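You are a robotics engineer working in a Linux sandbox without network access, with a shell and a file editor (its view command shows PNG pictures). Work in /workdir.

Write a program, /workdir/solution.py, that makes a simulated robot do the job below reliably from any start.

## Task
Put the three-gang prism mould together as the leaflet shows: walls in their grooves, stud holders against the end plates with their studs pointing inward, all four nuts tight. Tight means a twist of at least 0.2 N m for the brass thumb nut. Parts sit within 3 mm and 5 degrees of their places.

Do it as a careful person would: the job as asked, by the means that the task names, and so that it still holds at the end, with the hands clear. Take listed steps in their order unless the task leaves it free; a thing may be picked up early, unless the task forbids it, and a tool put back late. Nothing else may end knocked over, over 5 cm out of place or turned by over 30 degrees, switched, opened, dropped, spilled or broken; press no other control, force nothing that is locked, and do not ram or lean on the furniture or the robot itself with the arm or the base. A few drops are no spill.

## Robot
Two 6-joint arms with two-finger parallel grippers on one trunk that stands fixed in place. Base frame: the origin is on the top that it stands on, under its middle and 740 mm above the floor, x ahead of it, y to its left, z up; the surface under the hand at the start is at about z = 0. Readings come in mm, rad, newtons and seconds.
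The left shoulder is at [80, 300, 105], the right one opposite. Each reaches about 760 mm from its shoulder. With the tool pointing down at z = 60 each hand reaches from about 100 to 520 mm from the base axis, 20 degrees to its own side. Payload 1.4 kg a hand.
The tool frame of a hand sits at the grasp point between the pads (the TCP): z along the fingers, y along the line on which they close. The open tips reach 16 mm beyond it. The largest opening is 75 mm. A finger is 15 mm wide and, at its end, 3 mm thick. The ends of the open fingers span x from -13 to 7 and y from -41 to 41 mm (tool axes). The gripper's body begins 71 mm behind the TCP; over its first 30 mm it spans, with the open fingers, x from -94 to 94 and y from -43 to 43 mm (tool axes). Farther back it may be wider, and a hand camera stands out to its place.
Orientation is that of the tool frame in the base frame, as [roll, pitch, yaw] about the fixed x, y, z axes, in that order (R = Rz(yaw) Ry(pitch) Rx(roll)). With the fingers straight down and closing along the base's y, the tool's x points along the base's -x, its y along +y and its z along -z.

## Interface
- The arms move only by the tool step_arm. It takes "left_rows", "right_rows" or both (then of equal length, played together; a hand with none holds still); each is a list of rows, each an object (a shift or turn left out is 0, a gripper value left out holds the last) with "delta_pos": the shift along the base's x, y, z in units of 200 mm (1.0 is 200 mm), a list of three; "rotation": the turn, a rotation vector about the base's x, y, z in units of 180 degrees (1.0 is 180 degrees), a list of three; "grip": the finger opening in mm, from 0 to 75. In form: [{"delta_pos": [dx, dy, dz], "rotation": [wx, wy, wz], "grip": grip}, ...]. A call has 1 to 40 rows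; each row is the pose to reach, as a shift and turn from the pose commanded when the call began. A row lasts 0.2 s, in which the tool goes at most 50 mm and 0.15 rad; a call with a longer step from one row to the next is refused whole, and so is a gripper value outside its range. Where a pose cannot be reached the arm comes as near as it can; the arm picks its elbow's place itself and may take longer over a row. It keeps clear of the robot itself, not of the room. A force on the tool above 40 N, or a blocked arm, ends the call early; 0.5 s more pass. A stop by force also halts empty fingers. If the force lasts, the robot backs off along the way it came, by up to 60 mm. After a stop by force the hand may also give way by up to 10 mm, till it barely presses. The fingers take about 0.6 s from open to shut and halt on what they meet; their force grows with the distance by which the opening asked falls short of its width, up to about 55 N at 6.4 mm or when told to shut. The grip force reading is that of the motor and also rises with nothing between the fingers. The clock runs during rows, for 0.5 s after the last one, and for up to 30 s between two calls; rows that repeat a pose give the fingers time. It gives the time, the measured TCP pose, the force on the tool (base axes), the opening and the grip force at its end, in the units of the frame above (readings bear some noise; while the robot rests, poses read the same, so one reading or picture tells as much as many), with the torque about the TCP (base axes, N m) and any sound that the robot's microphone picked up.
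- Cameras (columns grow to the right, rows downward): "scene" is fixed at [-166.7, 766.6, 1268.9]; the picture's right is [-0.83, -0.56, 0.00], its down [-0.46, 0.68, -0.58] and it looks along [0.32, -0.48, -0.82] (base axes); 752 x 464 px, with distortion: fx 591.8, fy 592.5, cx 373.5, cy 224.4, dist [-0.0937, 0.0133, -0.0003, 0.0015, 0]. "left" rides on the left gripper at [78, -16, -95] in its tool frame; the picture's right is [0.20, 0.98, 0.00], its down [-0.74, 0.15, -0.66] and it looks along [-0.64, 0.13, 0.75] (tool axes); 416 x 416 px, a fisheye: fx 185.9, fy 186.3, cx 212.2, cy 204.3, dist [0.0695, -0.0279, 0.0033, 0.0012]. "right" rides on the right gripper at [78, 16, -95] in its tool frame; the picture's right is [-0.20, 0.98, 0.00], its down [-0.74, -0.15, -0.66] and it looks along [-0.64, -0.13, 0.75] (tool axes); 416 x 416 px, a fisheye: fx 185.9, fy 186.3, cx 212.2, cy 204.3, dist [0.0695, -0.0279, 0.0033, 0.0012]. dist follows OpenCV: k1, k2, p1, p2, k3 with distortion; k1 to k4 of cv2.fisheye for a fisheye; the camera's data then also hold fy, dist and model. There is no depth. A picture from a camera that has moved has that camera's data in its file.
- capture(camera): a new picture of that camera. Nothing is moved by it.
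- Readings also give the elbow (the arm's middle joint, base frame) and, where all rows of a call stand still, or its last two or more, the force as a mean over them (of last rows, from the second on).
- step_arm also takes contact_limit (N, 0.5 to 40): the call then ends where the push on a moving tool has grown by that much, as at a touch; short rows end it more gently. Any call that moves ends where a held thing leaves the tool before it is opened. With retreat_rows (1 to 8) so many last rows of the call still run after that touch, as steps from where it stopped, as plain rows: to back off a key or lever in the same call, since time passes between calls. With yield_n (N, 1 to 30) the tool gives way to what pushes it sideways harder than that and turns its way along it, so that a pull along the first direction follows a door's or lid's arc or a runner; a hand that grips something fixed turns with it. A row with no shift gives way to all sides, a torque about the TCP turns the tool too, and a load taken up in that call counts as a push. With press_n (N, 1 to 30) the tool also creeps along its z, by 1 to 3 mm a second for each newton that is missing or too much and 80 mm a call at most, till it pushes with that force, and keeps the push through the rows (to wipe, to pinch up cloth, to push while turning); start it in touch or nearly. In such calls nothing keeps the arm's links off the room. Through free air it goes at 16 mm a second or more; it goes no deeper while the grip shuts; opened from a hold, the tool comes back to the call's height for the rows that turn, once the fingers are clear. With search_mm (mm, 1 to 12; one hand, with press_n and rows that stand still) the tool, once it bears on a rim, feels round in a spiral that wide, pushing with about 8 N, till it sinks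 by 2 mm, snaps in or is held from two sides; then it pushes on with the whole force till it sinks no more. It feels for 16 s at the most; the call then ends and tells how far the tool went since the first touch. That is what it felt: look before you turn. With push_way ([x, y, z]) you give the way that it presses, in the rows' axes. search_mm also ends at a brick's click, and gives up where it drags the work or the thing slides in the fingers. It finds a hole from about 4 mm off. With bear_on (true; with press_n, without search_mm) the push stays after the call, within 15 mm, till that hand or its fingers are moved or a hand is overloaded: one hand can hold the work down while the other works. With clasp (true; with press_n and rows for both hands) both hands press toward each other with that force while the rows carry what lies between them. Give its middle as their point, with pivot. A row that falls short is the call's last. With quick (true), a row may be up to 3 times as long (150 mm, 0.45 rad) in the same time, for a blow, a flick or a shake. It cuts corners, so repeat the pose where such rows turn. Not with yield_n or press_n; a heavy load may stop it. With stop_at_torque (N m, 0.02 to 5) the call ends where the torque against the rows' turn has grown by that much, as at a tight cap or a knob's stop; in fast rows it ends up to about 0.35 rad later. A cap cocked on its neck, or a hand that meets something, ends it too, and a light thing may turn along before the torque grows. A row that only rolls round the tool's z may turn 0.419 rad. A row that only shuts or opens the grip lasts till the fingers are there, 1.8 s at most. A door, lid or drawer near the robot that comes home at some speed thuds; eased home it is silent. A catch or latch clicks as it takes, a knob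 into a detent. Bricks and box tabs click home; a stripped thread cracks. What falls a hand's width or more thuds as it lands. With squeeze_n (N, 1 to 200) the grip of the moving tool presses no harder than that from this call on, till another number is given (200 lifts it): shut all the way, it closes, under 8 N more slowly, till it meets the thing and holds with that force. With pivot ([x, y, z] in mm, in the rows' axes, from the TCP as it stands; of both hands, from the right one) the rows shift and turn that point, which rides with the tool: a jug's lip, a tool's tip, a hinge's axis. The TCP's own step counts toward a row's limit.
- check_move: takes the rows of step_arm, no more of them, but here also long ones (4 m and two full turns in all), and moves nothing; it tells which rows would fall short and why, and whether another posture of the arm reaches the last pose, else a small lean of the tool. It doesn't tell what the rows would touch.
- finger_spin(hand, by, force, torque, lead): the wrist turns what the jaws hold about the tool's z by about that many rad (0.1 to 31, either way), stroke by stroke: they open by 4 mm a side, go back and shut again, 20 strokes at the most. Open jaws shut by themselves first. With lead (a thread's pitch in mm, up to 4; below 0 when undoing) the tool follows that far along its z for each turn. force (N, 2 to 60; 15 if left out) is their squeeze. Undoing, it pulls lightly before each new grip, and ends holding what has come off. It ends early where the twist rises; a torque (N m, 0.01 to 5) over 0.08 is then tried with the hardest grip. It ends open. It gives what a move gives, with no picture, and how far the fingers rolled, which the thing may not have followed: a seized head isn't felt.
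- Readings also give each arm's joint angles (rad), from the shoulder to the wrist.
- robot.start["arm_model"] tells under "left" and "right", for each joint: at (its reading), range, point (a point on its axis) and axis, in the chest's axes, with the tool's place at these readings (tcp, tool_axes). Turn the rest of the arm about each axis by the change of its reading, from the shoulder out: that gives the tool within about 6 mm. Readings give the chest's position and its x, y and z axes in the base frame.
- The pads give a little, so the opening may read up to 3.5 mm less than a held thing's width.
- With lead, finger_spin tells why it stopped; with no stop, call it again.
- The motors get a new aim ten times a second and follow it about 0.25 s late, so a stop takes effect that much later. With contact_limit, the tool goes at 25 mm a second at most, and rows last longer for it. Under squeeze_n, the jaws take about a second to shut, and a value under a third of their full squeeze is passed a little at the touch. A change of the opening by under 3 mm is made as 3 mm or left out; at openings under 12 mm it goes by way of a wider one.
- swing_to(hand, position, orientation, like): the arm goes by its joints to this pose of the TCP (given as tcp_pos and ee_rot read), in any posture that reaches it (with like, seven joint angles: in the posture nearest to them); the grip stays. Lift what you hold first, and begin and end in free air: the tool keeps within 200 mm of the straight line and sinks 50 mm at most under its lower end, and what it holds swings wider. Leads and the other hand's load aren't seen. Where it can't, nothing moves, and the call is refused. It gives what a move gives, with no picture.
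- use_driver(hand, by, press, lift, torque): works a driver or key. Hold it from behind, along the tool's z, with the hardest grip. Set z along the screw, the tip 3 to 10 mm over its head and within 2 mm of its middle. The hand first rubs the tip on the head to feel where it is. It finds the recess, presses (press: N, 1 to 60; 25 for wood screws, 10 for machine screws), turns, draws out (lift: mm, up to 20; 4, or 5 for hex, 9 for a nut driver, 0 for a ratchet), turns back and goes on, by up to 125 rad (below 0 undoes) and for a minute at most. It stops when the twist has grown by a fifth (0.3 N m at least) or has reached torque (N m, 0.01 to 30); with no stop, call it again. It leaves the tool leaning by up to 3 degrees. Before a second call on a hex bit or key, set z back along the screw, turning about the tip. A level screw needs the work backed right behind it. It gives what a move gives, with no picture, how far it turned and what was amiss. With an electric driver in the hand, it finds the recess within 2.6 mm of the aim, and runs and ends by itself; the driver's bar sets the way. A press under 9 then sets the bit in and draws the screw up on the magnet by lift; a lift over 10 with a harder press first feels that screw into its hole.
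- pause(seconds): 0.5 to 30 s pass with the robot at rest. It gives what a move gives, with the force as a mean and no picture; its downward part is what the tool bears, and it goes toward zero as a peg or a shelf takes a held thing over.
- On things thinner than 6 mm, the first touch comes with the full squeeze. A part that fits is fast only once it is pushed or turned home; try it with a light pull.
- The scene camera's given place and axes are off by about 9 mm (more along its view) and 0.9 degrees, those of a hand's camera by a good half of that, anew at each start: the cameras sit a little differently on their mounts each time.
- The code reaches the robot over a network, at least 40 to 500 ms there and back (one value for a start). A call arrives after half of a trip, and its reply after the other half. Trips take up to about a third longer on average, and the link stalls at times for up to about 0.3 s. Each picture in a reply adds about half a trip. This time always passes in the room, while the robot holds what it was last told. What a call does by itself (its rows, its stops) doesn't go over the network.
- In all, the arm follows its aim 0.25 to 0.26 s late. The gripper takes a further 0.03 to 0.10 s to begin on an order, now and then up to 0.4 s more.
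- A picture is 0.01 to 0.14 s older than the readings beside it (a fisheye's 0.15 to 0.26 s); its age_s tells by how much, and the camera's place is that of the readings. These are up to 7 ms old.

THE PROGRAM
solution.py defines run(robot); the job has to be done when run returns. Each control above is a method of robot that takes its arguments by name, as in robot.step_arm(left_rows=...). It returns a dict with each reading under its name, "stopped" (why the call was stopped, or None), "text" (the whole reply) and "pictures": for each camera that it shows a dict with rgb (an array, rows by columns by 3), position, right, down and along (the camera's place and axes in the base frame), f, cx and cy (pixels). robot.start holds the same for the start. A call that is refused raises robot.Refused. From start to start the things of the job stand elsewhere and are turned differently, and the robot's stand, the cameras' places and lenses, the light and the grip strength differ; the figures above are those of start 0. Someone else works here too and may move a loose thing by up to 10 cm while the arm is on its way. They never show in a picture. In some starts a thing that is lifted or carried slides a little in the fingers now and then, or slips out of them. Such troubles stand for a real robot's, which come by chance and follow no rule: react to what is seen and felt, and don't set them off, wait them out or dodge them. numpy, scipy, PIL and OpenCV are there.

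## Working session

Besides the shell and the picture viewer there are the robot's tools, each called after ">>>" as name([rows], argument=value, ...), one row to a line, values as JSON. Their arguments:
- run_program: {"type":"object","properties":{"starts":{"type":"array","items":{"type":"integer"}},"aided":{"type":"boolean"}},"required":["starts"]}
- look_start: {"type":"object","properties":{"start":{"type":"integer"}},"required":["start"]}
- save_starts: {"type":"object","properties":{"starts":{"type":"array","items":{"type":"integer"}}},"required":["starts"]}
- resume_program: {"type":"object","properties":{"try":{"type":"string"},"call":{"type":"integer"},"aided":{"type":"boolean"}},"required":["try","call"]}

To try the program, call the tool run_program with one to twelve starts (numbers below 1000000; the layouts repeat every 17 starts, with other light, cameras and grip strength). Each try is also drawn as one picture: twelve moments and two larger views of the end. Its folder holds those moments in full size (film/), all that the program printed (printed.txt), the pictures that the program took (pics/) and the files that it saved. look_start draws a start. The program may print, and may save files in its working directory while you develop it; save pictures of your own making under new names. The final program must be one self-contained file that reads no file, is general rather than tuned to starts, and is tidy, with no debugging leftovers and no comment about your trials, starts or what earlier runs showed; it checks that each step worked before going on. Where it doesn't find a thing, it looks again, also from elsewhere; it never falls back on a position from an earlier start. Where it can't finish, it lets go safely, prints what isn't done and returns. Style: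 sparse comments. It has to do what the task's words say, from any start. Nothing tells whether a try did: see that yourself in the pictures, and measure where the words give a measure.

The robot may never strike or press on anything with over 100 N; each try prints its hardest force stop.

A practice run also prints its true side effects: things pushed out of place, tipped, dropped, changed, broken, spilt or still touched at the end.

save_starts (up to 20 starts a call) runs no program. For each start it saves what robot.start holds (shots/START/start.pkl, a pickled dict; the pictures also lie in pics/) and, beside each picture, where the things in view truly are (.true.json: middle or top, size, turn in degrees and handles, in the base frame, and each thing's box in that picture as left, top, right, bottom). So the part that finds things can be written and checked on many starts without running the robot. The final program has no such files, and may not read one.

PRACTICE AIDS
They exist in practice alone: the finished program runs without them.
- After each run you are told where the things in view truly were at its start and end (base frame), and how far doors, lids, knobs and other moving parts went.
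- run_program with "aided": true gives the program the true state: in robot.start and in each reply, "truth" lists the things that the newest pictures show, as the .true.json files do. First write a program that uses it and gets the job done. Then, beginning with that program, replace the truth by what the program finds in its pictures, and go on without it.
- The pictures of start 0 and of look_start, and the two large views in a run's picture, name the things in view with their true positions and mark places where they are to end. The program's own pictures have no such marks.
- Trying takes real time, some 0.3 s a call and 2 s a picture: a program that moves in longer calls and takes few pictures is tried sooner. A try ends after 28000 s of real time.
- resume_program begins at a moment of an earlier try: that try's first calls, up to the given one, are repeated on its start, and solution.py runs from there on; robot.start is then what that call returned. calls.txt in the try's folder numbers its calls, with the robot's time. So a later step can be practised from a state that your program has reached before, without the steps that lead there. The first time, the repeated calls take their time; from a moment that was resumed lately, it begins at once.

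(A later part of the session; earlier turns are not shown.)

View /workdir/tmp/a.png

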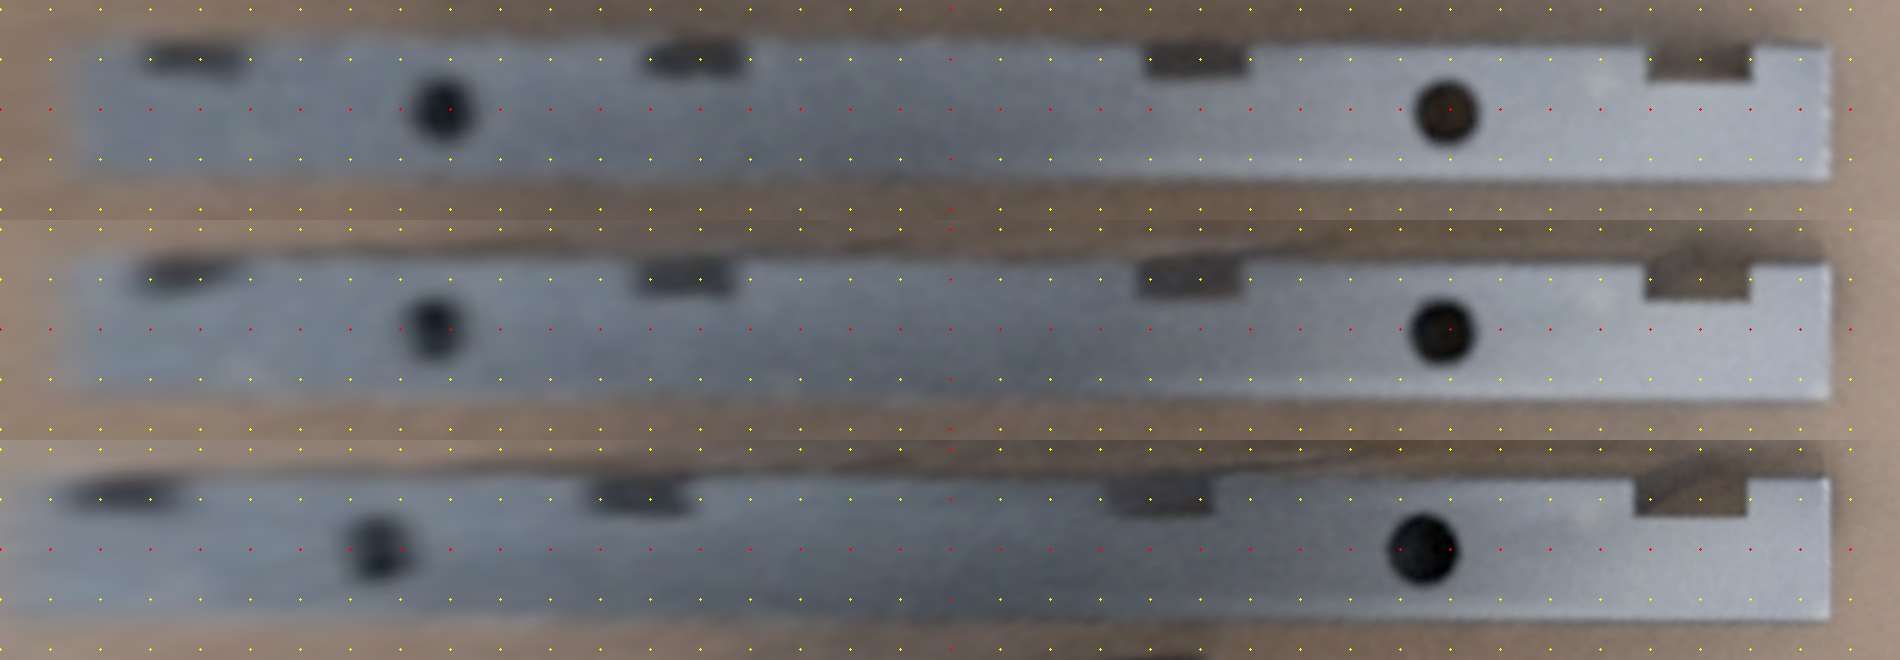

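```bash
cd /workdir; ls; wc -l src/*.py dev/*.py; cat src/a_geometry.py src/b_shapes.py
```

```text
dev
pics
runs
shots
solution.py
src
start0
tmp
  162 src/a_geometry.py
  171 src/b_shapes.py
  289 src/c_view.py
  123 src/d_arm.py
   98 src/e_plan.py
  174 src/f_bench.py
   73 src/g_handle.py
   44 dev/exp.py
   26 dev/geo0.py
   80 dev/hooks.py
    6 dev/load.py
   14 dev/pre.py
   13 dev/sheet.py
   40 dev/viz.py
 1313 total
import cv2
import numpy as np
from scipy.spatial import ConvexHull, cKDTree
from scipy.spatial.transform import Rotation

X, Y, Z = np.eye(3)
DEG = np.pi / 180


# ---------------------------------------------------------------- geometry

def unit(v):
    return v / (np.linalg.norm(v, axis=-1, keepdims=True) + 1e-12)


def rot(vec):
    return Rotation.from_rotvec(vec).as_matrix()


def rotvec(R):
    return Rotation.from_matrix(R).as_rotvec()


def frame(pos=(0, 0, 0), turn=(0, 0, 0)):
    """A 4x4 pose from a position and a rotation vector or matrix."""
    T = np.eye(4)
    T[:3, :3] = turn if np.ndim(turn) == 2 else rot(np.array(turn, float))
    T[:3, 3] = pos
    return T


def flat_pose(x, y, z, yaw):
    return frame((x, y, z), Z * yaw)


def inv(T):
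    return frame(-T[:3, :3].T @ T[:3, 3], T[:3, :3].T)


def apply(T, points):
    """Points moved by a pose, or by each pose of a batch."""
    points = np.asarray(points, float)
    origin = T[..., :3, 3] if points.ndim == 1 or T.ndim == 2 else T[..., None, :3, 3]
    return points @ np.swapaxes(T[..., :3, :3], -1, -2) + origin


def shifted(T, d):
    T = np.array(T)
    T[..., :3, 3] += d
    return T


def turned(T, point, vec):
    """T turned about a point."""
    return frame(point, vec) @ frame(-np.asarray(point, float)) @ T


def nudged(T, d):
    """T shifted by d[:3] and turned about its own origin by d[3:], in the outer axes."""
    return frame(T[:3, 3] + d[:3], rot(d[3:]) @ T[:3, :3])


def gap(A, B):
    """The nudge that takes A to B."""
    return np.r_[B[:3, 3] - A[:3, 3], rotvec(B[:3, :3] @ A[:3, :3].T)]


def blend(A, B, t):
    return nudged(A, gap(A, B) * t)


def yaw_of(T):
    return np.arctan2(T[1, 0], T[0, 0])


def wrap(a, period=2 * np.pi):
    return (a + period / 2) % period - period / 2


def turn_angle(a, b, axis):
    """The angle about the axis that takes a towards b."""
    a = a - (a @ axis)[..., None] * axis
    b = b - (b @ axis)[..., None] * axis
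    return np.arctan2(np.cross(a, b) @ axis, np.sum(a * b, -1))


def axis_turns(axis, angles):
    K = np.cross(np.eye(3), axis)
    a = np.asarray(angles)[..., None, None]
    return np.eye(3) + np.sin(a) * K + (1 - np.cos(a)) * (K @ K)


class Chain:
    """Kinematics of one arm: a turntable, three parallel pitch joints, a yaw and a roll joint."""

    def __init__(self, model, chest):
        self.used = [i for i, a in enumerate(model["axis"]) if np.any(a)]
        pick = lambda key: np.array(model[key], float)[self.used]
        self.at, self.range = pick("at"), pick("range")
        self.axis = unit(pick("axis")) @ chest[:3, :3].T
        self.point = apply(chest, pick("point"))
        u, _, vt = np.linalg.svd(np.array(model["tool_axes"]).T)
        self.tool = chest @ frame(model["tcp"], u @ vt)
        a, p = self.axis, self.point
        self.wrist = p[5] + a[5] * ((p[4] - p[5]) @ a[5])
        self.straight = self.at[2] - turn_angle(p[2] - p[1], p[3] - p[2], a[1])

    def links(self, q):
        """The motion of each link from the model's posture; q may be a batch."""
        q = np.asarray(q, float)
        T = np.broadcast_to(np.eye(4), q.shape[:-1] + (4, 4))
        out = []
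        for j in range(6):
            S = np.zeros_like(T)
            S[..., :3, :3] = axis_turns(self.axis[j], q[..., j] - self.at[j])
            S[..., :3, 3] = self.point[j] - S[..., :3, :3] @ self.point[j]
            S[..., 3, 3] = 1
            T = T @ S
            out.append(T)
        return out

    def forward(self, q):
        return self.links(q)[-1] @ self.tool

    def joints(self, q):
        """Points on the joints' axes, and the axes."""
        links = self.links(q)
        points = [L[..., :3, :3] @ p + L[..., :3, 3] for L, p in zip(links, self.point)]
        axes = [L[..., :3, :3] @ a for L, a in zip(links, self.axis)]
        return np.stack(points, -2), np.stack(axes, -2)

    def jacobian(self, q):
        points, axes = self.joints(q)
        return np.vstack([np.cross(axes, self.forward(q)[:3, 3] - points).T, axes.T])

    def inverse(self, T):
        """Joint angles for a batch of poses, and the room left to full stretch (mm) and to the stops (rad)."""
        a, p = self.axis, self.point
        M = T @ inv(self.tool)
        R = M[..., :3, :3]
        wrist = R @ self.wrist + M[..., :3, 3]
        d1 = turn_angle(self.wrist - p[0], wrist - p[0], a[0])
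        back = axis_turns(a[0], -d1)
        R = back @ R
        wrist = (back @ (wrist - p[0])[..., None])[..., 0] + p[0]
        roll = R @ a[5]
        side = np.sign(np.cross(a[4], a[5]) @ a[1])
        d5 = side * (np.arcsin(np.clip(roll @ a[1], -1, 1)) - np.arcsin(a[5] @ a[1]))
        R5 = axis_turns(a[4], d5)
        pitch = turn_angle(R5 @ a[5], roll, a[1])
        Rp = axis_turns(a[1], pitch)
        d6 = turn_angle(a[4], np.swapaxes(Rp @ R5, -1, -2) @ R @ a[4], a[5])
        reach = wrist - Rp @ (self.wrist - p[3]) - p[1]
        upper, fore = p[2] - p[1], p[3] - p[2]
        l1, l2, r = np.linalg.norm(upper), np.linalg.norm(fore), np.linalg.norm(reach, axis=-1)
        bend0 = turn_angle(upper, fore, a[1])
        d3 = np.sign(bend0) * np.arccos(np.clip((r * r - l1 * l1 - l2 * l2) / (2 * l1 * l2), -1, 1)) - bend0
        d2 = turn_angle(upper + axis_turns(a[1], d3) @ fore, reach, a[1])
        q = self.at + np.stack([d1, d2, d3, pitch - d2 - d3, d5, d6], -1)
        middle = self.range.mean(1)
        q = middle + wrap(q - middle)
        return q, l1 + l2 - r, np.minimum(q - self.range[:, 0], self.range[:, 1] - q).min(-1)


# ---------------------------------------------------------------- shapes of the parts (mm)

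PLATE, HEIGHT, BAR = 10.0, 40.0, 10.0
STUD_X, STUD_Y, STUD_TOP = 95.0, 50.0, 68.0
GROOVES = (-75.0, -25.0, 25.0, 75.0)
BAYS = (-50.0, 0.0, 50.0)


class Shape:
    """Edge samples for fitting to pictures, and boxes that stand for the solid."""

    def __init__(self, spacing=3.0):
        self.spacing = spacing
        self.samples = np.zeros((0, 4, 3))
        self.tags = np.zeros(0, "U8")
        self.rods = []
        self.boxes = np.zeros((0, 2, 3))

    def add(self, tag, *columns):
        rows = np.stack(np.broadcast_arrays(*columns), 1).astype(float)
        self.samples = np.concatenate([self.samples, rows])
        self.tags = np.concatenate([self.tags, [tag] * len(rows)])

    def edge(self, a, b, face, other, tag):
        a, b = np.array(a, float), np.array(b, float)
        length = np.linalg.norm(b - a)
        n = max(1, int(round((length - 2) / self.spacing)))
        t = 0.5 + (np.arange(n) - (n - 1) / 2) * max(length - 2, 0) / n / length
        self.add(tag, a + t[:, None] * (b - a), unit(b - a), face, other)

    def ring(self, centre, radius, face, tag, outward=True):
        n = max(10, int(2 * np.pi * radius / self.spacing))
        u = unit(np.cross(face, (0.3, 0.5, 0.7)))
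        radial = axis_turns(face, np.arange(n) * 2 * np.pi / n) @ u
        self.add(tag, centre + radius * radial, np.cross(face, radial), face, radial if outward else face)

    def prism(self, outline, low, high):
        """An upright prism over a counter-clockwise outline."""
        corners = np.c_[np.array(outline, float), np.zeros(len(outline))]
        along = unit(np.roll(corners, -1, 0) - corners)
        sides = np.cross(along, Z)
        for i, a in enumerate(corners):
            b = corners[(i + 1) % len(corners)]
            self.edge(a + high * Z, b + high * Z, Z, sides[i], "top")
            self.edge(a + low * Z, b + low * Z, -Z, sides[i], "foot")
            if np.cross(along[i - 1], along[i])[2] > 0.9:
                self.edge(a + low * Z, a + high * Z, sides[i - 1], sides[i], "upright")

    def box(self, low, high):
        self.boxes = np.concatenate([self.boxes, [[low, high]]])

    def block(self, x, y, low, high):
        self.prism([(-x, -y), (x, -y), (x, y), (-x, y)], low, high)
        self.box((-x, -y, low), (x, y, high))

    def rod(self, a, b, radius, tag="rod"):
        self.rods.append((np.array(a, float), np.array(b, float), radius, tag))

    def edges_from(self, eye):
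        """Points, tangents and tags of the edges that face an eye given in the shape's frame."""
        P, tangent, face, other = np.moveaxis(self.samples, 1, 0)
        sight = unit(eye - P)
        shown = np.maximum(np.sum(face * sight, 1), np.sum(other * sight, 1)) > 0.02
        parts = [(P[shown], tangent[shown], self.tags[shown])]
        for a, b, radius, tag in self.rods:
            axis = unit(b - a)
            out = (eye - a) - axis * ((eye - a) @ axis)
            c = radius / max(np.linalg.norm(out), radius * 1.001)
            n = max(2, int(np.linalg.norm(b - a) / self.spacing))
            line = a + ((np.arange(n) + 0.5) / n)[:, None] * (b - a)
            for s in (-1, 1):
                rim = radius * (c * unit(out) + s * np.sqrt(1 - c * c) * np.cross(axis, unit(out)))
                parts.append((line + rim, np.tile(axis, (n, 1)), np.array([tag] * n)))
        return [np.concatenate(column) for column in zip(*parts)]


def rounded(x, y, radius):
    return [((x - radius) * sx + radius * np.cos(a), (y - radius) * sy + radius * np.sin(a))
            for k, (sx, sy) in enumerate([(1, 1), (-1, 1), (-1, -1), (1, -1)])
            for a in (k + np.linspace(0, 1, 4)) * np.pi / 2]


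def make_shapes():
    """Every long part lies along its x; a part's origin is the middle of its foot."""
    base = Shape(4.0)
    base.prism(rounded(125, 100, 8), 0, PLATE)
    base.box((-123, -98, 0), (123, 98, PLATE))
    for x in (-STUD_X, STUD_X):
        for y in (-STUD_Y, STUD_Y):
            base.rod((x, y, PLATE + 1), (x, y, STUD_TOP - 2), 3.0)
            base.box((x - 2, y - 2, PLATE), (x + 2, y + 2, STUD_TOP))

    end = Shape()
    notches = [c for g in GROOVES[::-1] for c in ((g + 5.5, 7), (g + 5.5, 3), (g - 5.5, 3), (g - 5.5, 7))]
    end.prism([(-88, -7), (88, -7), (88, 7)] + notches + [(-88, 7)], 0, HEIGHT)
    end.box((-88, -7, 0), (88, 3, HEIGHT))
    limits = [-88] + [g + s for g in GROOVES for s in (-5.5, 5.5)] + [88]
    for a, b in zip(limits[::2], limits[1::2]):
        end.box((a, 2, 0), (b, 7, HEIGHT))

    bar = Shape()
    bar.block(88, 15, 0, BAR)
    for x in (-STUD_Y, STUD_Y):
        end.ring(np.array((x, 0, HEIGHT)), 3.6, Z, "hole", outward=False)
        bar.ring(np.array((x, 0, BAR)), 3.6, Z, "hole", outward=False)

    wall = Shape()
    wall.block(91.5, 5, 0, HEIGHT)

    holder = Shape(2.0)
    holder.block(19.5, 4, 0, 39)
    holder.rod((0, 5, 19.5), (0, 18, 19.5), 3.0)
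    holder.box((-2, 4, 17.5), (2, 19, 21.5))

    nut = Shape(2.0)
    nut.ring(16 * Z, 13, Z, "top")
    nut.ring(0 * Z, 13, -Z, "foot")
    nut.ring(16 * Z, 3.2, Z, "hole", outward=False)
    nut.rod(Z, 15 * Z, 13, "upright")
    nut.box((-11.5, -5.5, 0), (11.5, 5.5, 16))
    nut.box((-5.5, -11.5, 0), (5.5, 11.5, 16))
    nut.box((-9, -9, 0), (9, 9, 16))

    rack = Shape(4.0)
    rack.block(64, 90, 0, 8)
    for slot in (-60, 0, 60):
        for y in (slot - 7.5, slot + 7.5):
            rack.box((-64, y - 3, 8), (64, y + 3, 16))

    leaflet = Shape(10.0)
    leaflet.block(210, 150, -3, 0)
    leaflet.box((-210, -150, -90), (210, 150, 0))
    return dict(base=base, end=end, wall=wall, holder=holder, bar=bar, nut=nut, rack=rack, leaflet=leaflet)


SHAPES = make_shapes()


def blocked(points, eye, boxes):
    """Which points the boxes hide from the eye."""
    d = (eye - points)[:, None]
    d = np.where(np.abs(d) < 1e-9, 1e-9, d)
    a = (boxes[:, 0] + 0.25 - points[:, None]) / d
    b = (boxes[:, 1] - 0.25 - points[:, None]) / d
    enter, leave = np.minimum(a, b).max(-1), np.maximum(a, b).min(-1)
    return ((enter < leave) & (leave > 0) & (enter < 1)).any(1)


# The hand, in the tool's frame. A finger's points are (x, thickness from its pad, z).
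FINGER_OUTLINE = [(-46.6, 1.7, -30.6), (-16.8, 0, 4), (-5.1, 0, 16.4), (4.8, 0, 16.4),
                  (6.2, 2.1, 16.4), (6.2, 7.1, -11.3), (6.6, 23.1, -50.8)]
FINGER_HULLS = [[(x, t, z) for x, z, thick in levels for t in (0, thick)] for levels in (
    [(6.5, 16.5, 2.3), (-5.2, 16.5, 2.3), (-17, 4, 4), (6.5, -11.3, 7.3), (-30, -11.3, 6)],
    [(6.5, -11.3, 7.3), (-30, -11.3, 6), (7, -51, 25), (7, -72, 25), (-68, -58, 20), (-68, -72, 20)])]
RAIL = [(x, y, z) for x in (-94, 4) for y in (-45, 45) for z in (-58, -95)]


def finger_points(points, side, opening):
    points = np.array(points, float)
    return np.c_[points[:, 0], side * (points[:, 1] + opening / 2), points[:, 2]]


def finger_shape(opening):
    shape = Shape(2.0)
    for side in (-1, 1):
        corners = finger_points(FINGER_OUTLINE, side, opening)
        for a, b in zip(corners, corners[1:]):
            shape.edge(a, b, X, X, "finger")
    return shape
```

```bash
cd /workdir; cat src/c_view.py
```

```text
# ---------------------------------------------------------------- pictures and edge fitting

def sample(image, uv):
    flat = uv.reshape(-1, 2).astype(np.float32)
    pad = -len(flat) % 512
    grid = np.concatenate([flat, np.zeros((pad, 2), np.float32)]).reshape(-1, 512, 2)
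    values = cv2.remap(image, grid, None, cv2.INTER_LINEAR, borderMode=cv2.BORDER_REPLICATE)
    return values.reshape((-1,) + image.shape[2:])[:len(flat)].reshape(uv.shape[:-1] + image.shape[2:])


class View:
    """A picture with its lens, its pose and a mask of the pixels that show the room."""

    def __init__(self, picture):
        self.rgb = np.asarray(picture["rgb"])
        self.fisheye = picture.get("model") == "fisheye"
        self.focal = np.array([picture["f"], picture.get("fy", picture["f"])])
        self.centre = np.array([picture["cx"], picture["cy"]])
        self.dist = np.array(picture.get("dist", np.zeros(5)), float)
        u, _, vt = np.linalg.svd(np.stack([picture["right"], picture["down"], picture["along"]], 1))
        self.pose = frame(picture["position"], u @ vt)
        h, w = self.rgb.shape[:2]
        self.mask = np.zeros((h, w), np.uint8)
        self.mask[3:-3, 3:-3] = 1
        if self.fisheye:
            v, u = np.mgrid[:h, :w]
            self.mask &= np.hypot(u - self.centre[0], v - self.centre[1]) < 1.13 * self.focal[0]
        self.clear, self.hand = self.mask, []
        self.image = self.rgb.astype(np.float32)
        self.fields = {}

    def project(self, P):
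        """Pixels of points given in the camera's frame."""
        x, y, z, k = P[..., 0], P[..., 1], P[..., 2], self.dist
        if self.fisheye:
            r = np.hypot(x, y) + 1e-9
            angle = np.minimum(np.arctan2(r, z), 1.6)
            t = angle * angle
            scale = angle * (1 + t * (k[0] + t * (k[1] + t * (k[2] + t * k[3])))) / r
            return np.stack([x * scale, y * scale], -1) * self.focal + self.centre
        a, b = np.clip(x / np.maximum(z, 1), -1.2, 1.2), np.clip(y / np.maximum(z, 1), -1.2, 1.2)
        t = a * a + b * b
        scale = 1 + t * (k[0] + t * (k[1] + t * k[4]))
        return np.stack([a * scale + 2 * k[2] * a * b + k[3] * (t + 2 * a * a),
                         b * scale + 2 * k[3] * a * b + k[2] * (t + 2 * b * b)], -1) * self.focal + self.centre

    def pixels(self, points):
        return self.project(apply(inv(self.pose), points))

    def rays(self, uv):
        """Unit directions, in the camera's frame, of pixels."""
        uv = np.asarray(uv, float)
        guess = (uv - self.centre) / self.focal
        for _ in range(8):
            r = np.linalg.norm(guess, axis=-1, keepdims=True) + 1e-9
            ray = np.concatenate([guess * np.sin(r) / r, np.cos(r)] if self.fisheye else [guess, np.ones_like(r)], -1)
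            guess = guess + (uv - self.project(100 * ray)) / self.focal
        return unit(ray)

    def shows(self, uv, mask):
        h, w = mask.shape
        u, v = np.rint(uv[..., 0]).astype(int), np.rint(uv[..., 1]).astype(int)
        return mask[np.clip(v, 0, h - 1), np.clip(u, 0, w - 1)] > 0

    def sees(self, points):
        """Which points lie in the picture and not behind the hand."""
        P = apply(inv(self.pose), points)
        uv = self.project(P)
        seen = self.shows(uv, self.mask) & (P[:, 2] > 0)
        for planes in self.hand:
            doubt = np.flatnonzero(seen & ~self.shows(uv, self.clear))
            rate = P[doubt] @ planes[:, :3].T
            t = (1.2 - planes[:, 3]) / np.where(np.abs(rate) < 1e-9, 1e-9, rate)
            enter, leave = np.where(rate < 0, t, 0).max(1), np.where(rate < 0, 1, t).min(1)
            seen[doubt] = enter > np.minimum(leave, 1)
        return seen

    def field(self, blur):
        """Thinned edges as vectors at twice their angle, spread by a blur."""
        if not self.fields:
            image = cv2.GaussianBlur(self.image, (0, 0), 0.8)
            gx, gy = [steps(cv2.Sobel(image, -1, dx, 1 - dx, scale=1 / 8), image) for dx in (1, 0)]
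            xx, xy, yy = np.sum(gx * gx, -1), np.sum(gx * gy, -1), np.sum(gy * gy, -1)
            level = cv2.blur(image.mean(-1), (9, 9)) / 100 + 0.2
            strength, angle = np.sqrt(np.hypot(xx - yy, 2 * xy) / level), np.arctan2(2 * xy, xx - yy)
            grid = np.stack(np.meshgrid(*[np.arange(n, dtype=np.float32) for n in strength.shape[::-1]]), -1)
            across = np.stack([np.cos(angle / 2), np.sin(angle / 2)], -1)
            ridge = np.maximum(*[cv2.remap(strength, grid + s * across, None, cv2.INTER_LINEAR) for s in (-1, 1)]) <= strength
            self.fields[0] = (clearness(strength) * ridge * self.mask)[..., None] * np.stack([np.cos(angle), np.sin(angle)], -1)
        if blur not in self.fields:
            self.fields[blur] = cv2.GaussianBlur(self.fields[0], (0, 0), blur) * (2.5 * blur)
        return self.fields[blur]

    def match(self, blur, uv, normal):
        """How well the picture shows edges with these normals at these pixels: about 1 on a clear edge."""
        found = sample(self.field(blur), uv)
        return np.minimum(found[..., 0] * (normal[..., 0] ** 2 - normal[..., 1] ** 2) + found[..., 1] * 2 * normal[..., 0] * normal[..., 1], 1)


def steps(change, colour):
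    """A change of colour, weighted so that a change of tint counts more than one of light."""
    light = change.mean(-1, keepdims=True)
    return np.concatenate([light, 1.15 * (change - light * colour / (colour.mean(-1, keepdims=True) + 5))], -1)


def clearness(strength):
    return strength ** 2 / (strength ** 2 + 4.0 ** 2)


class Edges:
    """The edges of some parts as a view should show them, and the steps in colour found across them."""
    STEP = 0.5

    def __init__(self, view, parts, others, pivot):
        eye = view.pose[:3, 3]
        columns = []
        for shape, T in parts:
            P, tangent, tags = shape.edges_from(apply(inv(T), eye))
            columns.append((apply(T, P), tangent @ T[:3, :3].T, tags))
        P, tangent, tags = [np.concatenate(c) for c in zip(*columns)]
        keep = view.sees(P)
        for shape, T in list(parts) + list(others):
            if len(shape.boxes):
                keep[keep] = ~blocked(apply(inv(T), P[keep]), apply(inv(T), eye), shape.boxes)
        P, tangent, tags = P[keep], tangent[keep], tags[keep]
        uv = view.pixels(P)
        slope = np.stack([view.pixels(P + 0.01 * e) - uv for e in (X, Y, Z)], -1) / 0.01
        along = np.einsum("nij,nj->ni", slope, tangent)
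        stretch = np.linalg.norm(along, axis=1)
        along = unit(along)
        normal = along[:, ::-1] * (1, -1)
        self.view, self.points, self.tags, self.uv, self.normal, self.stretch = view, P, tags, uv, normal, stretch
        self.motion = np.concatenate([slope, np.cross((P - pivot)[:, None], slope)], -1)
        self.jacobian = np.einsum("ni,nij->nj", normal, self.motion)
        self.offsets = np.arange(-5, 5.01, self.STEP)
        if not len(P):
            self.strength = np.zeros((0, len(self.offsets)))
            self.weight = np.zeros(0)
            return
        line = uv[:, None] + self.offsets[:, None] * normal[:, None]
        spread = np.clip(stretch, 0.7, 1.5)[:, None, None] * along[:, None]
        spread[tags == "hole"] *= 0.5
        profile = sum(sample(view.image, line + s * spread) for s in (-1, 0, 1)) / 3
        profile = cv2.GaussianBlur(profile, (7, 1), 1.0)
        change = steps(np.gradient(profile, self.STEP, axis=1), profile)
        level = np.sqrt(profile.mean(-1).mean(-1, keepdims=True) / 100 + 0.2)
        self.strength = np.linalg.norm(change, axis=-1) / level * view.shows(line, view.mask)
        self.weight = np.clip(stretch * 1.2, 0.05, 1) * self.apart()

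    def apart(self):
        """Low for samples that run too close beside another edge to be told from it."""
        _, near = cKDTree(self.uv).query(self.uv, [k + 1 for k in range(min(14, len(self.uv)))])
        d = self.uv[near] - self.uv[:, None]
        across = np.abs(np.sum(d * self.normal[:, None], -1))
        beside = np.sum(d * d, -1) - across ** 2 < (2.2 * np.maximum(self.stretch, 0.5)[:, None]) ** 2
        beside &= (np.abs(np.sum(self.normal[near] * self.normal[:, None], -1)) > 0.8) & (across > 0.45)
        nearest = np.where(beside, across, 9).min(1)
        return np.clip((nearest - 1.5) / 2.5, 0.1, 1)

    def peaks(self, count=4):
        """Offsets and strengths of the strongest steps across each sample."""
        s = self.strength
        mid, left, right = s[:, 1:-1], s[:, :-2], s[:, 2:]
        height = np.where((mid >= left) & (mid > right) & (left > 0) & (right > 0), mid, 0)
        place = self.offsets[1:-1] + self.STEP * 0.5 * (left - right) / np.minimum(left - 2 * mid + right, -1e-6)
        best = np.argsort(-height, 1)[:, :count]
        return np.take_along_axis(place, best, 1), np.take_along_axis(height, best, 1)


def search(edges, spread, rng):
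    """Distinct nudges from a normal prior, best first, that lay the edges on those of their pictures."""
    n = spread.shape[1]
    total = sum(e.weight.sum() for e in edges)
    picks = [(e, rng.choice(len(e.uv), 1 + int(160 * e.weight.sum() / total), p=e.weight / e.weight.sum())) for e in edges if len(e.uv)]
    J = np.concatenate([e.jacobian[i] for e, i in picks]) @ spread
    metric = J.T @ J / len(J)

    def score(tries, blur):
        found = [e.view.match(blur, e.uv[i] + (tries @ (e.motion[i] @ spread).reshape(-1, n).T).reshape(len(tries), -1, 2), e.normal[i])
                 for e, i in picks]
        return np.concatenate(found, 1).mean(1) - 0.005 * np.sum(tries * tries, 1)

    size = np.sqrt(np.trace(metric))
    blurs = [b for b in (6.0, 3.5, 2.0) if b < size / 2.2] + [1.2, 1.2, 1.2]
    kept = rng.normal(size=(int(np.clip(150 * size, 400, 2500)), n)) * 1.2
    kept = kept[np.argsort(-score(kept, blurs[0]))[:40]]
    for blur, count in zip(blurs, np.geomspace(36, 12, len(blurs)).astype(int)):
        stride = np.linalg.cholesky(np.linalg.inv(metric * n / (1.3 * blur) ** 2 + 3 * np.eye(n)))
        tries = kept[:, None] + (rng.normal(size=(len(kept), 24, n)) * np.linspace(0, 1.5, 24)[:, None]) @ stride.T
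        scores = score(tries.reshape(-1, n), blur).reshape(len(kept), -1)
        kept = tries[np.arange(len(kept)), scores.argmax(1)][np.argsort(-scores.max(1))[:count]]
    distinct = []
    for u in kept:
        if all((u - v) @ metric @ (u - v) > 1.0 for v in distinct):
            distinct.append(u)
    return [spread @ u for u in distinct]


class Fit:
    """Moves parts as one body, within a prior given as a 6 x n square root of a covariance, onto a picture's edges."""

    def __init__(self, views, parts, spread, pivot, others=(), seek=3):
        self.pivot, self.spread = np.array(pivot, float), spread
        self.look = lambda: [Edges(v, [(s, self.moved(T)) for s, T in parts], others, self.pivot + self.nudge[:3]) for v in views]
        self.nudge = np.zeros(6)
        self.support = self.seen = 0.0
        self.merit = -1.0
        self.info = np.zeros((6, 6))
        self.edges = self.look()
        if sum(len(e.uv) for e in self.edges) < 8:
            return
        best = dict(vars(self))
        for self.nudge in search(self.edges, spread, np.random.default_rng(0))[:seek] if seek else [self.nudge]:
            if self.settle() and self.merit > best["merit"]:
                best = dict(vars(self))
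            if best["support"] > 0.9:
                break
        vars(self).update(best)

    def settle(self):
        for widths in ((1.6, 1.3, 1.1), (1.0, 0.8, 0.7)):
            self.edges = self.look()
            if sum(len(e.uv) for e in self.edges) < 8:
                return False
            self.refine(widths)
        return True

    def moved(self, T):
        centre = frame(self.pivot)
        return nudged(centre, self.nudge) @ inv(centre) @ T

    def refine(self, widths):
        edges = [e for e in self.edges if len(e.uv)]
        J = np.concatenate([e.jacobian for e in edges])
        weight = np.concatenate([e.weight for e in edges])
        place, height = [np.concatenate(c) for c in zip(*[e.peaks() for e in edges])]
        rows, step = np.arange(len(J)), np.zeros(6)
        A = J @ self.spread
        now = np.linalg.lstsq(self.spread, self.nudge, rcond=None)[0]
        for width in np.repeat(widths, 2):
            miss = place - (J @ step)[:, None]
            trust = clearness(height) / (1 + (miss / width) ** 2) ** 2
            best = np.argmax(trust * (0.5 + height / (height.max(1, keepdims=True) + 1e-6)), 1)
            w = weight * trust[rows, best] / 0.8 ** 2
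            u = np.linalg.solve(A.T @ (w[:, None] * A) + np.eye(len(now)), A.T @ (w * place[rows, best]) - now)
            step = self.spread @ u
        self.nudge = np.r_[self.nudge[:3] + step[:3], rotvec(rot(step[3:]) @ rot(self.nudge[3:]))]
        self.info = J.T @ (w[:, None] * J)
        self.miss = miss[rows, best]
        self.hit = (np.abs(self.miss) < 1.0) * np.clip(height[rows, best] / 2.0 - 0.5, 0, 1)
        self.tags = np.concatenate([e.tags for e in edges])
        self.points = np.concatenate([e.points for e in edges])
        self.weight = weight
        self.seen = weight.sum()
        self.support = weight @ self.hit / self.seen
        self.merit = weight @ (self.hit * clearness(height[rows, best]) * (1 - self.miss ** 2 / 2)) / self.seen - 0.005 * np.sum((now + u) ** 2)


def prior(shift, turn):
    """Independent standard deviations in mm and degrees, each one number or three."""
    sigma = np.r_[np.ones(3) * shift, np.ones(3) * turn * DEG]
    return np.diag(sigma)[:, sigma > 0]


def about(spread, pivot, other):
    """A prior about one pivot as one about another."""
    return np.vstack([spread[:3] + np.cross(spread[3:].T, np.subtract(other, pivot)).T, spread[3:]])


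def joined(*spreads):
    """The prior of the sum of independent nudges."""
    values, vectors = np.linalg.eigh(sum(s @ s.T for s in spreads))
    return (vectors * np.sqrt(np.maximum(values, 0)))[:, values > 1e-10]


def mask_hand(view, mount, opening):
    """Takes the hand's own fingers and body out of the view's mask, and notes how far off they are."""
    hulls = [finger_points(h, side, opening) for h in FINGER_HULLS for side in (-1, 1)] + [np.array(RAIL, float)]
    hulls.append(np.array([(x, y, z) for x in (-75, -12) for y in (-30, 30) for z in (-90, -200)], float))
    hidden = np.zeros_like(view.mask)
    for corners in hulls:
        corners = apply(inv(mount), corners)
        t = np.linspace(0, 1, 4)[:, None, None, None]
        uv = view.project((corners[:, None] * t + corners * (1 - t)).reshape(-1, 3))
        cv2.fillConvexPoly(hidden, cv2.convexHull(np.rint(uv).astype(np.int32)), 1)
        view.hand.append(ConvexHull(corners).equations)
    view.clear = view.mask & (1 - cv2.dilate(hidden, cv2.getStructuringElement(cv2.MORPH_ELLIPSE, (7, 7))))
```

```bash
cd /workdir; cat src/d_arm.py src/e_plan.py
```

```text
# ---------------------------------------------------------------- one arm

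DOWN = np.diag([-1.0, 1.0, -1.0])
STIFFNESS = np.array([80.0, 80.0, 80.0, 10.0, 10.0, 10.0])
FRICTION = np.array([6, 11, 10, 7, 7, 7]) / 1000
# Joint offsets (rad), give of the four loaded joints (rad per N m) and shift of the arm's foot (mm).
ERROR_MEAN = np.r_[np.zeros(6), 0.0015, 0.008, 0.011, 0.015, np.zeros(3)]
ERROR_SPREAD = np.r_[0.02, 0.02, 0.03, 0.045, 0.035, 0.035, 0.002, 0.004, 0.008, 0.01, 8, 5, 6]


def camera_mount(name):
    side = 1 if name == "right" else -1
    along = unit(np.array([-0.643, -0.133 * side, 0.7545]))
    right = np.array([-0.203 * side, 0.979, 0])
    right = unit(right - along * (along @ right))
    return frame((78, 16 * side, -95), np.stack([right, np.cross(along, right), along], 1))


class Arm:
    """Moves an arm by its joints, and corrects its readings by a model of its errors that pictures teach."""

    def __init__(self, robot, name):
        self.robot, self.name = robot, name
        self.side = 1 if name == "left" else -1
        chest = frame(robot.start["chest position"], np.array(robot.start["chest axes"], float).T)
        self.chain = Chain(robot.start["arm_model"][name], chest)
        self.error = ERROR_MEAN.copy()
        self.mount = camera_mount(name)
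        self.load = (0.0, np.zeros(3))
        self.part = self.held = None
        self.opening = 75.0
        self.home = self.chain.inverse(frame((270, self.side * 400, 190), rot(Z * self.side * 0.44) @ rot(-0.25 * Y) @ DOWN))[0]
        self.parked = True
        self.note(robot.start)
        self.aim = self.q.copy()

    def note(self, reply):
        read = lambda key: reply[self.name + key]
        pose = frame(read("_tcp_pos"), Rotation.from_euler("xyz", read("_ee_rot")).as_matrix())
        self.q = self.chain.inverse(pose)[0]
        self.width, self.force = read("_gripper_width"), np.array(read("_contact_force"), float)
        self.reply = reply

    def torques(self, q, own=True):
        """Gravity's torque on each joint (N m) from the load and, if asked, the arm's own weight."""
        points, axes = self.chain.joints(q)
        tool = self.chain.forward(q)
        weights = [(apply(tool, self.load[1]), self.load[0], 6)]
        if own:
            weights += [(points[..., 1:3, :].mean(-2), 1.2, 2), (points[..., 2:4, :].mean(-2), 1.0, 3), (points[..., 3, :], 0.45, 4),
                        (apply(tool, (-44, 0, -166)), 0.4, 5), (apply(tool, (-35, 0, -100)), 0.9, 6)]
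        return sum(np.sum(axes * np.cross(at[..., None, :] - points, -0.00981 * mass * Z), -1) * (np.arange(6) < borne)
                   for at, mass, borne in weights)

    def bend(self, q):
        return self.error[:6] + np.r_[0, self.error[6:10], 0] * self.torques(q)

    def pose(self, q=None):
        """Where the tool truly is at these readings of the joints."""
        q = self.q if q is None else q
        return shifted(self.chain.forward(q + self.bend(q)), self.error[10:])

    def error_slope(self, q):
        J = self.chain.jacobian(q + self.bend(q))
        return np.hstack([J, (J * self.torques(q))[:, 1:5], np.eye(6)[:, :3]])

    def solve(self, T):
        """Joint readings for a batch of tool poses, and the room (rad) that is left to the joints' stops."""
        true, stretch, _ = self.chain.inverse(shifted(T, -self.error[10:]))
        q = true - self.bend(true - self.bend(true))
        low, high = self.chain.range.T
        low = np.maximum(low, np.where(np.arange(6) == 2, self.chain.straight + 0.2, low))
        room = np.minimum(q - low, high - q).min(-1)
        return q, np.where(stretch > 1, room, stretch / 200 - 0.2)

    def aim_for(self, q):
        """The command under which the joints come to these readings with the load."""
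        return q - self.torques(q, own=False) / STIFFNESS

    def play(self, aims, grip=None, **options):
        """Commands these joint angles, one to a row; False if the robot stopped short."""
        if grip is not None:
            self.opening = grip
        aims = np.atleast_2d(aims)
        while len(aims):
            start = self.chain.forward(self.aim)
            steps = np.array([gap(start, T) for T in self.chain.forward(aims[:40])])
            steps = steps[:max(1, np.argmax(np.r_[np.linalg.norm(steps[:, 3:], axis=1) > 2.8, True]))]
            rows = [dict(delta_pos=list(d[:3] / 200), rotation=list(d[3:] / np.pi)) for d in steps]
            if grip is not None:
                rows[0]["grip"] = float(grip)
            self.note(self.robot.step_arm(**{self.name + "_rows": rows}, **options))
            self.aim, aims = aims[len(steps) - 1], aims[len(steps):]
            if self.reply["stopped"]:
                self.aim = self.aim_for(self.q)
                return False
        return True

    def glide(self, aims, speed=200.0, rest=0, **options):
        """Commands a path through these joint angles that starts and ends gently (speed in mm/s)."""
        knots = np.vstack([self.aim, aims])
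        t = np.linspace(0, len(knots) - 1, 20 * len(knots))
        path = np.stack([np.interp(t, np.arange(len(knots)), column) for column in knots.T], 1)
        poses = self.chain.forward(path)
        shift = np.linalg.norm(np.diff(poses[:, :3, 3], axis=0), axis=1)
        turn = np.linalg.norm(np.diff(poses[:, :3, :3], axis=0), axis=(1, 2)) / np.sqrt(2)
        length = np.r_[0, np.cumsum(np.maximum(shift, 310 * turn) + 1e-9)]
        count = int(np.ceil(length[-1] / (0.2 * speed))) + (2 if length[-1] > 0.2 * speed else 0)
        pace = np.minimum(1, np.minimum(np.arange(count) + 0.6, np.arange(count)[::-1] + 0.6) / 2)
        marks = np.cumsum(pace) / pace.sum() * length[-1]
        rows = np.stack([np.interp(marks, length, column) for column in path.T], 1)
        return self.play(np.vstack([rows] + [rows[-1]] * rest), **options)

    def grip(self, opening, rows=3, **options):
        return self.play([self.aim] * rows, opening, **options)

    def look(self):
        view = View(self.robot.capture(camera=self.name)["pictures"][self.name])
        view.pose = self.pose() @ self.mount
        mask_hand(view, self.mount, self.width)
        return view


# ---------------------------------------------------------------- room to move, grasps

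def hand_balls(name, opening):
    """Centres and radii of balls that cover the hand, in the tool's frame."""
    levels = [(16.5, -5, 2.3), (11, -10, 3.3), (5, -16, 4.4), (-3, -23, 5.8), (-11, -30, 7.3), (-20, -38, 11), (-30, -46, 15),
              (-40, -55, 19), (-50, -64, 23)]
    finger = [(x, t, z) for z, far, thick in levels for x in np.linspace(far, 6.4, int((6.4 - far) / 7) + 2) for t in (0, thick)]
    balls = [np.c_[finger_points(finger, side, opening), np.zeros(len(finger))] for side in (-1, 1)]
    y = camera_mount(name)[1, 3]
    body = [(x, y, -74, 18) for x in (-82, -60, -38, -14) for y in (-33, -11, 11, 33)]
    body += [(80, y, -100, 28), (50, 0.7 * y, -115, 18), (20, 0.4 * y, -125, 18), (-44, 0, -110, 42), (-44, 0, -155, 42), (-44, 0, -205, 62)]
    return np.vstack(balls + [body])


def part_balls(kind, radius):
    """Balls of this radius over a part's boxes."""
    grids = [np.stack(np.meshgrid(*[np.linspace(a, b, int((b - a) / 13) + 2) for a, b in box.T]), -1).reshape(-1, 3)
             for box in SHAPES[kind].boxes]
    points = np.vstack(grids)
    return np.c_[points, np.full(len(points), radius)]


def clearance(centres, radii, obstacles, floor=True):
    """For each set of balls in a batch, the least distance (up to 30 mm) to the table and the obstacles."""
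    least = np.minimum((centres[..., 2] - radii).min(-1), 30) if floor else np.full(centres.shape[:-2], 30.0)
    flat, radii = centres.reshape(-1, 3), np.broadcast_to(radii, centres.shape[:-1]).ravel()
    owner = np.repeat(np.arange(least.size), centres.shape[-2])
    least = np.array(least).ravel()
    low, high = flat.min(0) - 95, flat.max(0) + 95
    for boxes, T in obstacles:
        corners = apply(T, boxes.mean((0, 1))) + np.outer((-1, 1), np.abs(T[:3, :3]) @ np.ptp(boxes, axis=(0, 1)))
        if (corners[0] > high).any() or (corners[1] < low).any():
            continue
        local = apply(inv(T), flat)
        outside = np.maximum(boxes[:, 0].min(0) - local, local - boxes[:, 1].max(0)).max(1)
        near = np.flatnonzero(outside - radii < least[owner])
        d = np.maximum(boxes[:, 0] - local[near, None], local[near, None] - boxes[:, 1])
        distance = np.linalg.norm(np.maximum(d, 0), axis=-1) + np.minimum(d.max(-1), 0)
        np.minimum.at(least, owner[near], distance.min(1) - radii[near])
    return least.reshape(centres.shape[:-2])


def room_for(balls, poses, obstacles, floor=True):
    return clearance(apply(poses, balls[:, :3]), balls[:, 3], obstacles, floor)


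class Kind:
    """How a kind of part is held: mass (kg), width between the pads, opening to get round it, height of the
    fingertips over its foot, and how far it is lifted to come free."""

    def __init__(self, mass, width, opening, tips, lift, tilts, shifts=(0,), yaws=(0, 180)):
        self.mass, self.width, self.opening, self.tips, self.lift = mass, width, opening, tips, lift
        self.grasps, self.costs = [], []
        corners = finger_points(FINGER_OUTLINE[1:4] + [(6.4, 0, 16.4)], 1, 0)
        for yaw in yaws:
            for tilt in tilts:
                for shift in shifts:
                    R = rot(Y * tilt * DEG) @ DOWN
                    pad = R @ (0, 0, 6 if tips < 20 else 12)
                    at = (shift - pad[0], 0, tips - (corners @ R.T)[:, 2].min())
                    self.grasps.append(frame(turn=Z * yaw * DEG) @ frame(at, R))
                    self.costs.append((tilt / 20) ** 2 + abs(shift) / 8)
        self.grasps, self.costs = np.array(self.grasps), np.array(self.costs)


TILTS = range(-42, 43, 6)
KINDS = dict(end=Kind(0.70, 14, 40, 12, 64, TILTS), wall=Kind(0.57, 10, 34, 12, 48, TILTS),
             holder=Kind(0.11, 8, 28, 28, 46, TILTS, (-5, 0, 5)), bar=Kind(0.40, 30, 52, 2.5, 24, range(-24, 25, 6)),
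             nut=Kind(0.07, 26, 46, 4, 16, range(-30, 31, 6), yaws=range(0, 360, 20)))


def seats(kind):
    """The places of a kind of part, in the base plate's frame."""
    if kind == "end":
        return [flat_pose(s * STUD_X, 0, PLATE, s * np.pi / 2) for s in (1, -1)]
    if kind == "wall":
        return [flat_pose(0, y, PLATE, 0) for y in GROOVES]
    if kind == "holder":
        return [flat_pose(s * (STUD_X - 11), y, PLATE, s * np.pi / 2) for s in (1, -1) for y in BAYS]
    if kind == "bar":
        return [flat_pose(s * STUD_X, 0, PLATE + HEIGHT, np.pi / 2) for s in (1, -1)]
    return [flat_pose(x, y, PLATE + HEIGHT + BAR, 0) for x in (STUD_X, -STUD_X) for y in (STUD_Y, -STUD_Y)]


def hold_costs(arm, kind, pose, obstacles, lift, opening):
    """For each grasp, how awkward it is on a part at this pose and lifted from it; infinite where it cannot be done."""
    K = KINDS[kind]
    tools = pose @ K.grasps
    stack = np.stack([tools, shifted(tools, Z * lift)])
    room = arm.solve(stack)[1].min(0)
    costs = np.full(len(tools), np.inf)
    good = np.flatnonzero(room > 0.04)
    if len(good):
        clear = room_for(hand_balls(arm.name, opening), stack[:, good], obstacles).min(0)
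        costs[good] = np.where(clear > 1.5, K.costs[good] + 0.1 / room[good] + 3 / np.maximum(clear, 1.5), np.inf)
    return costs
```

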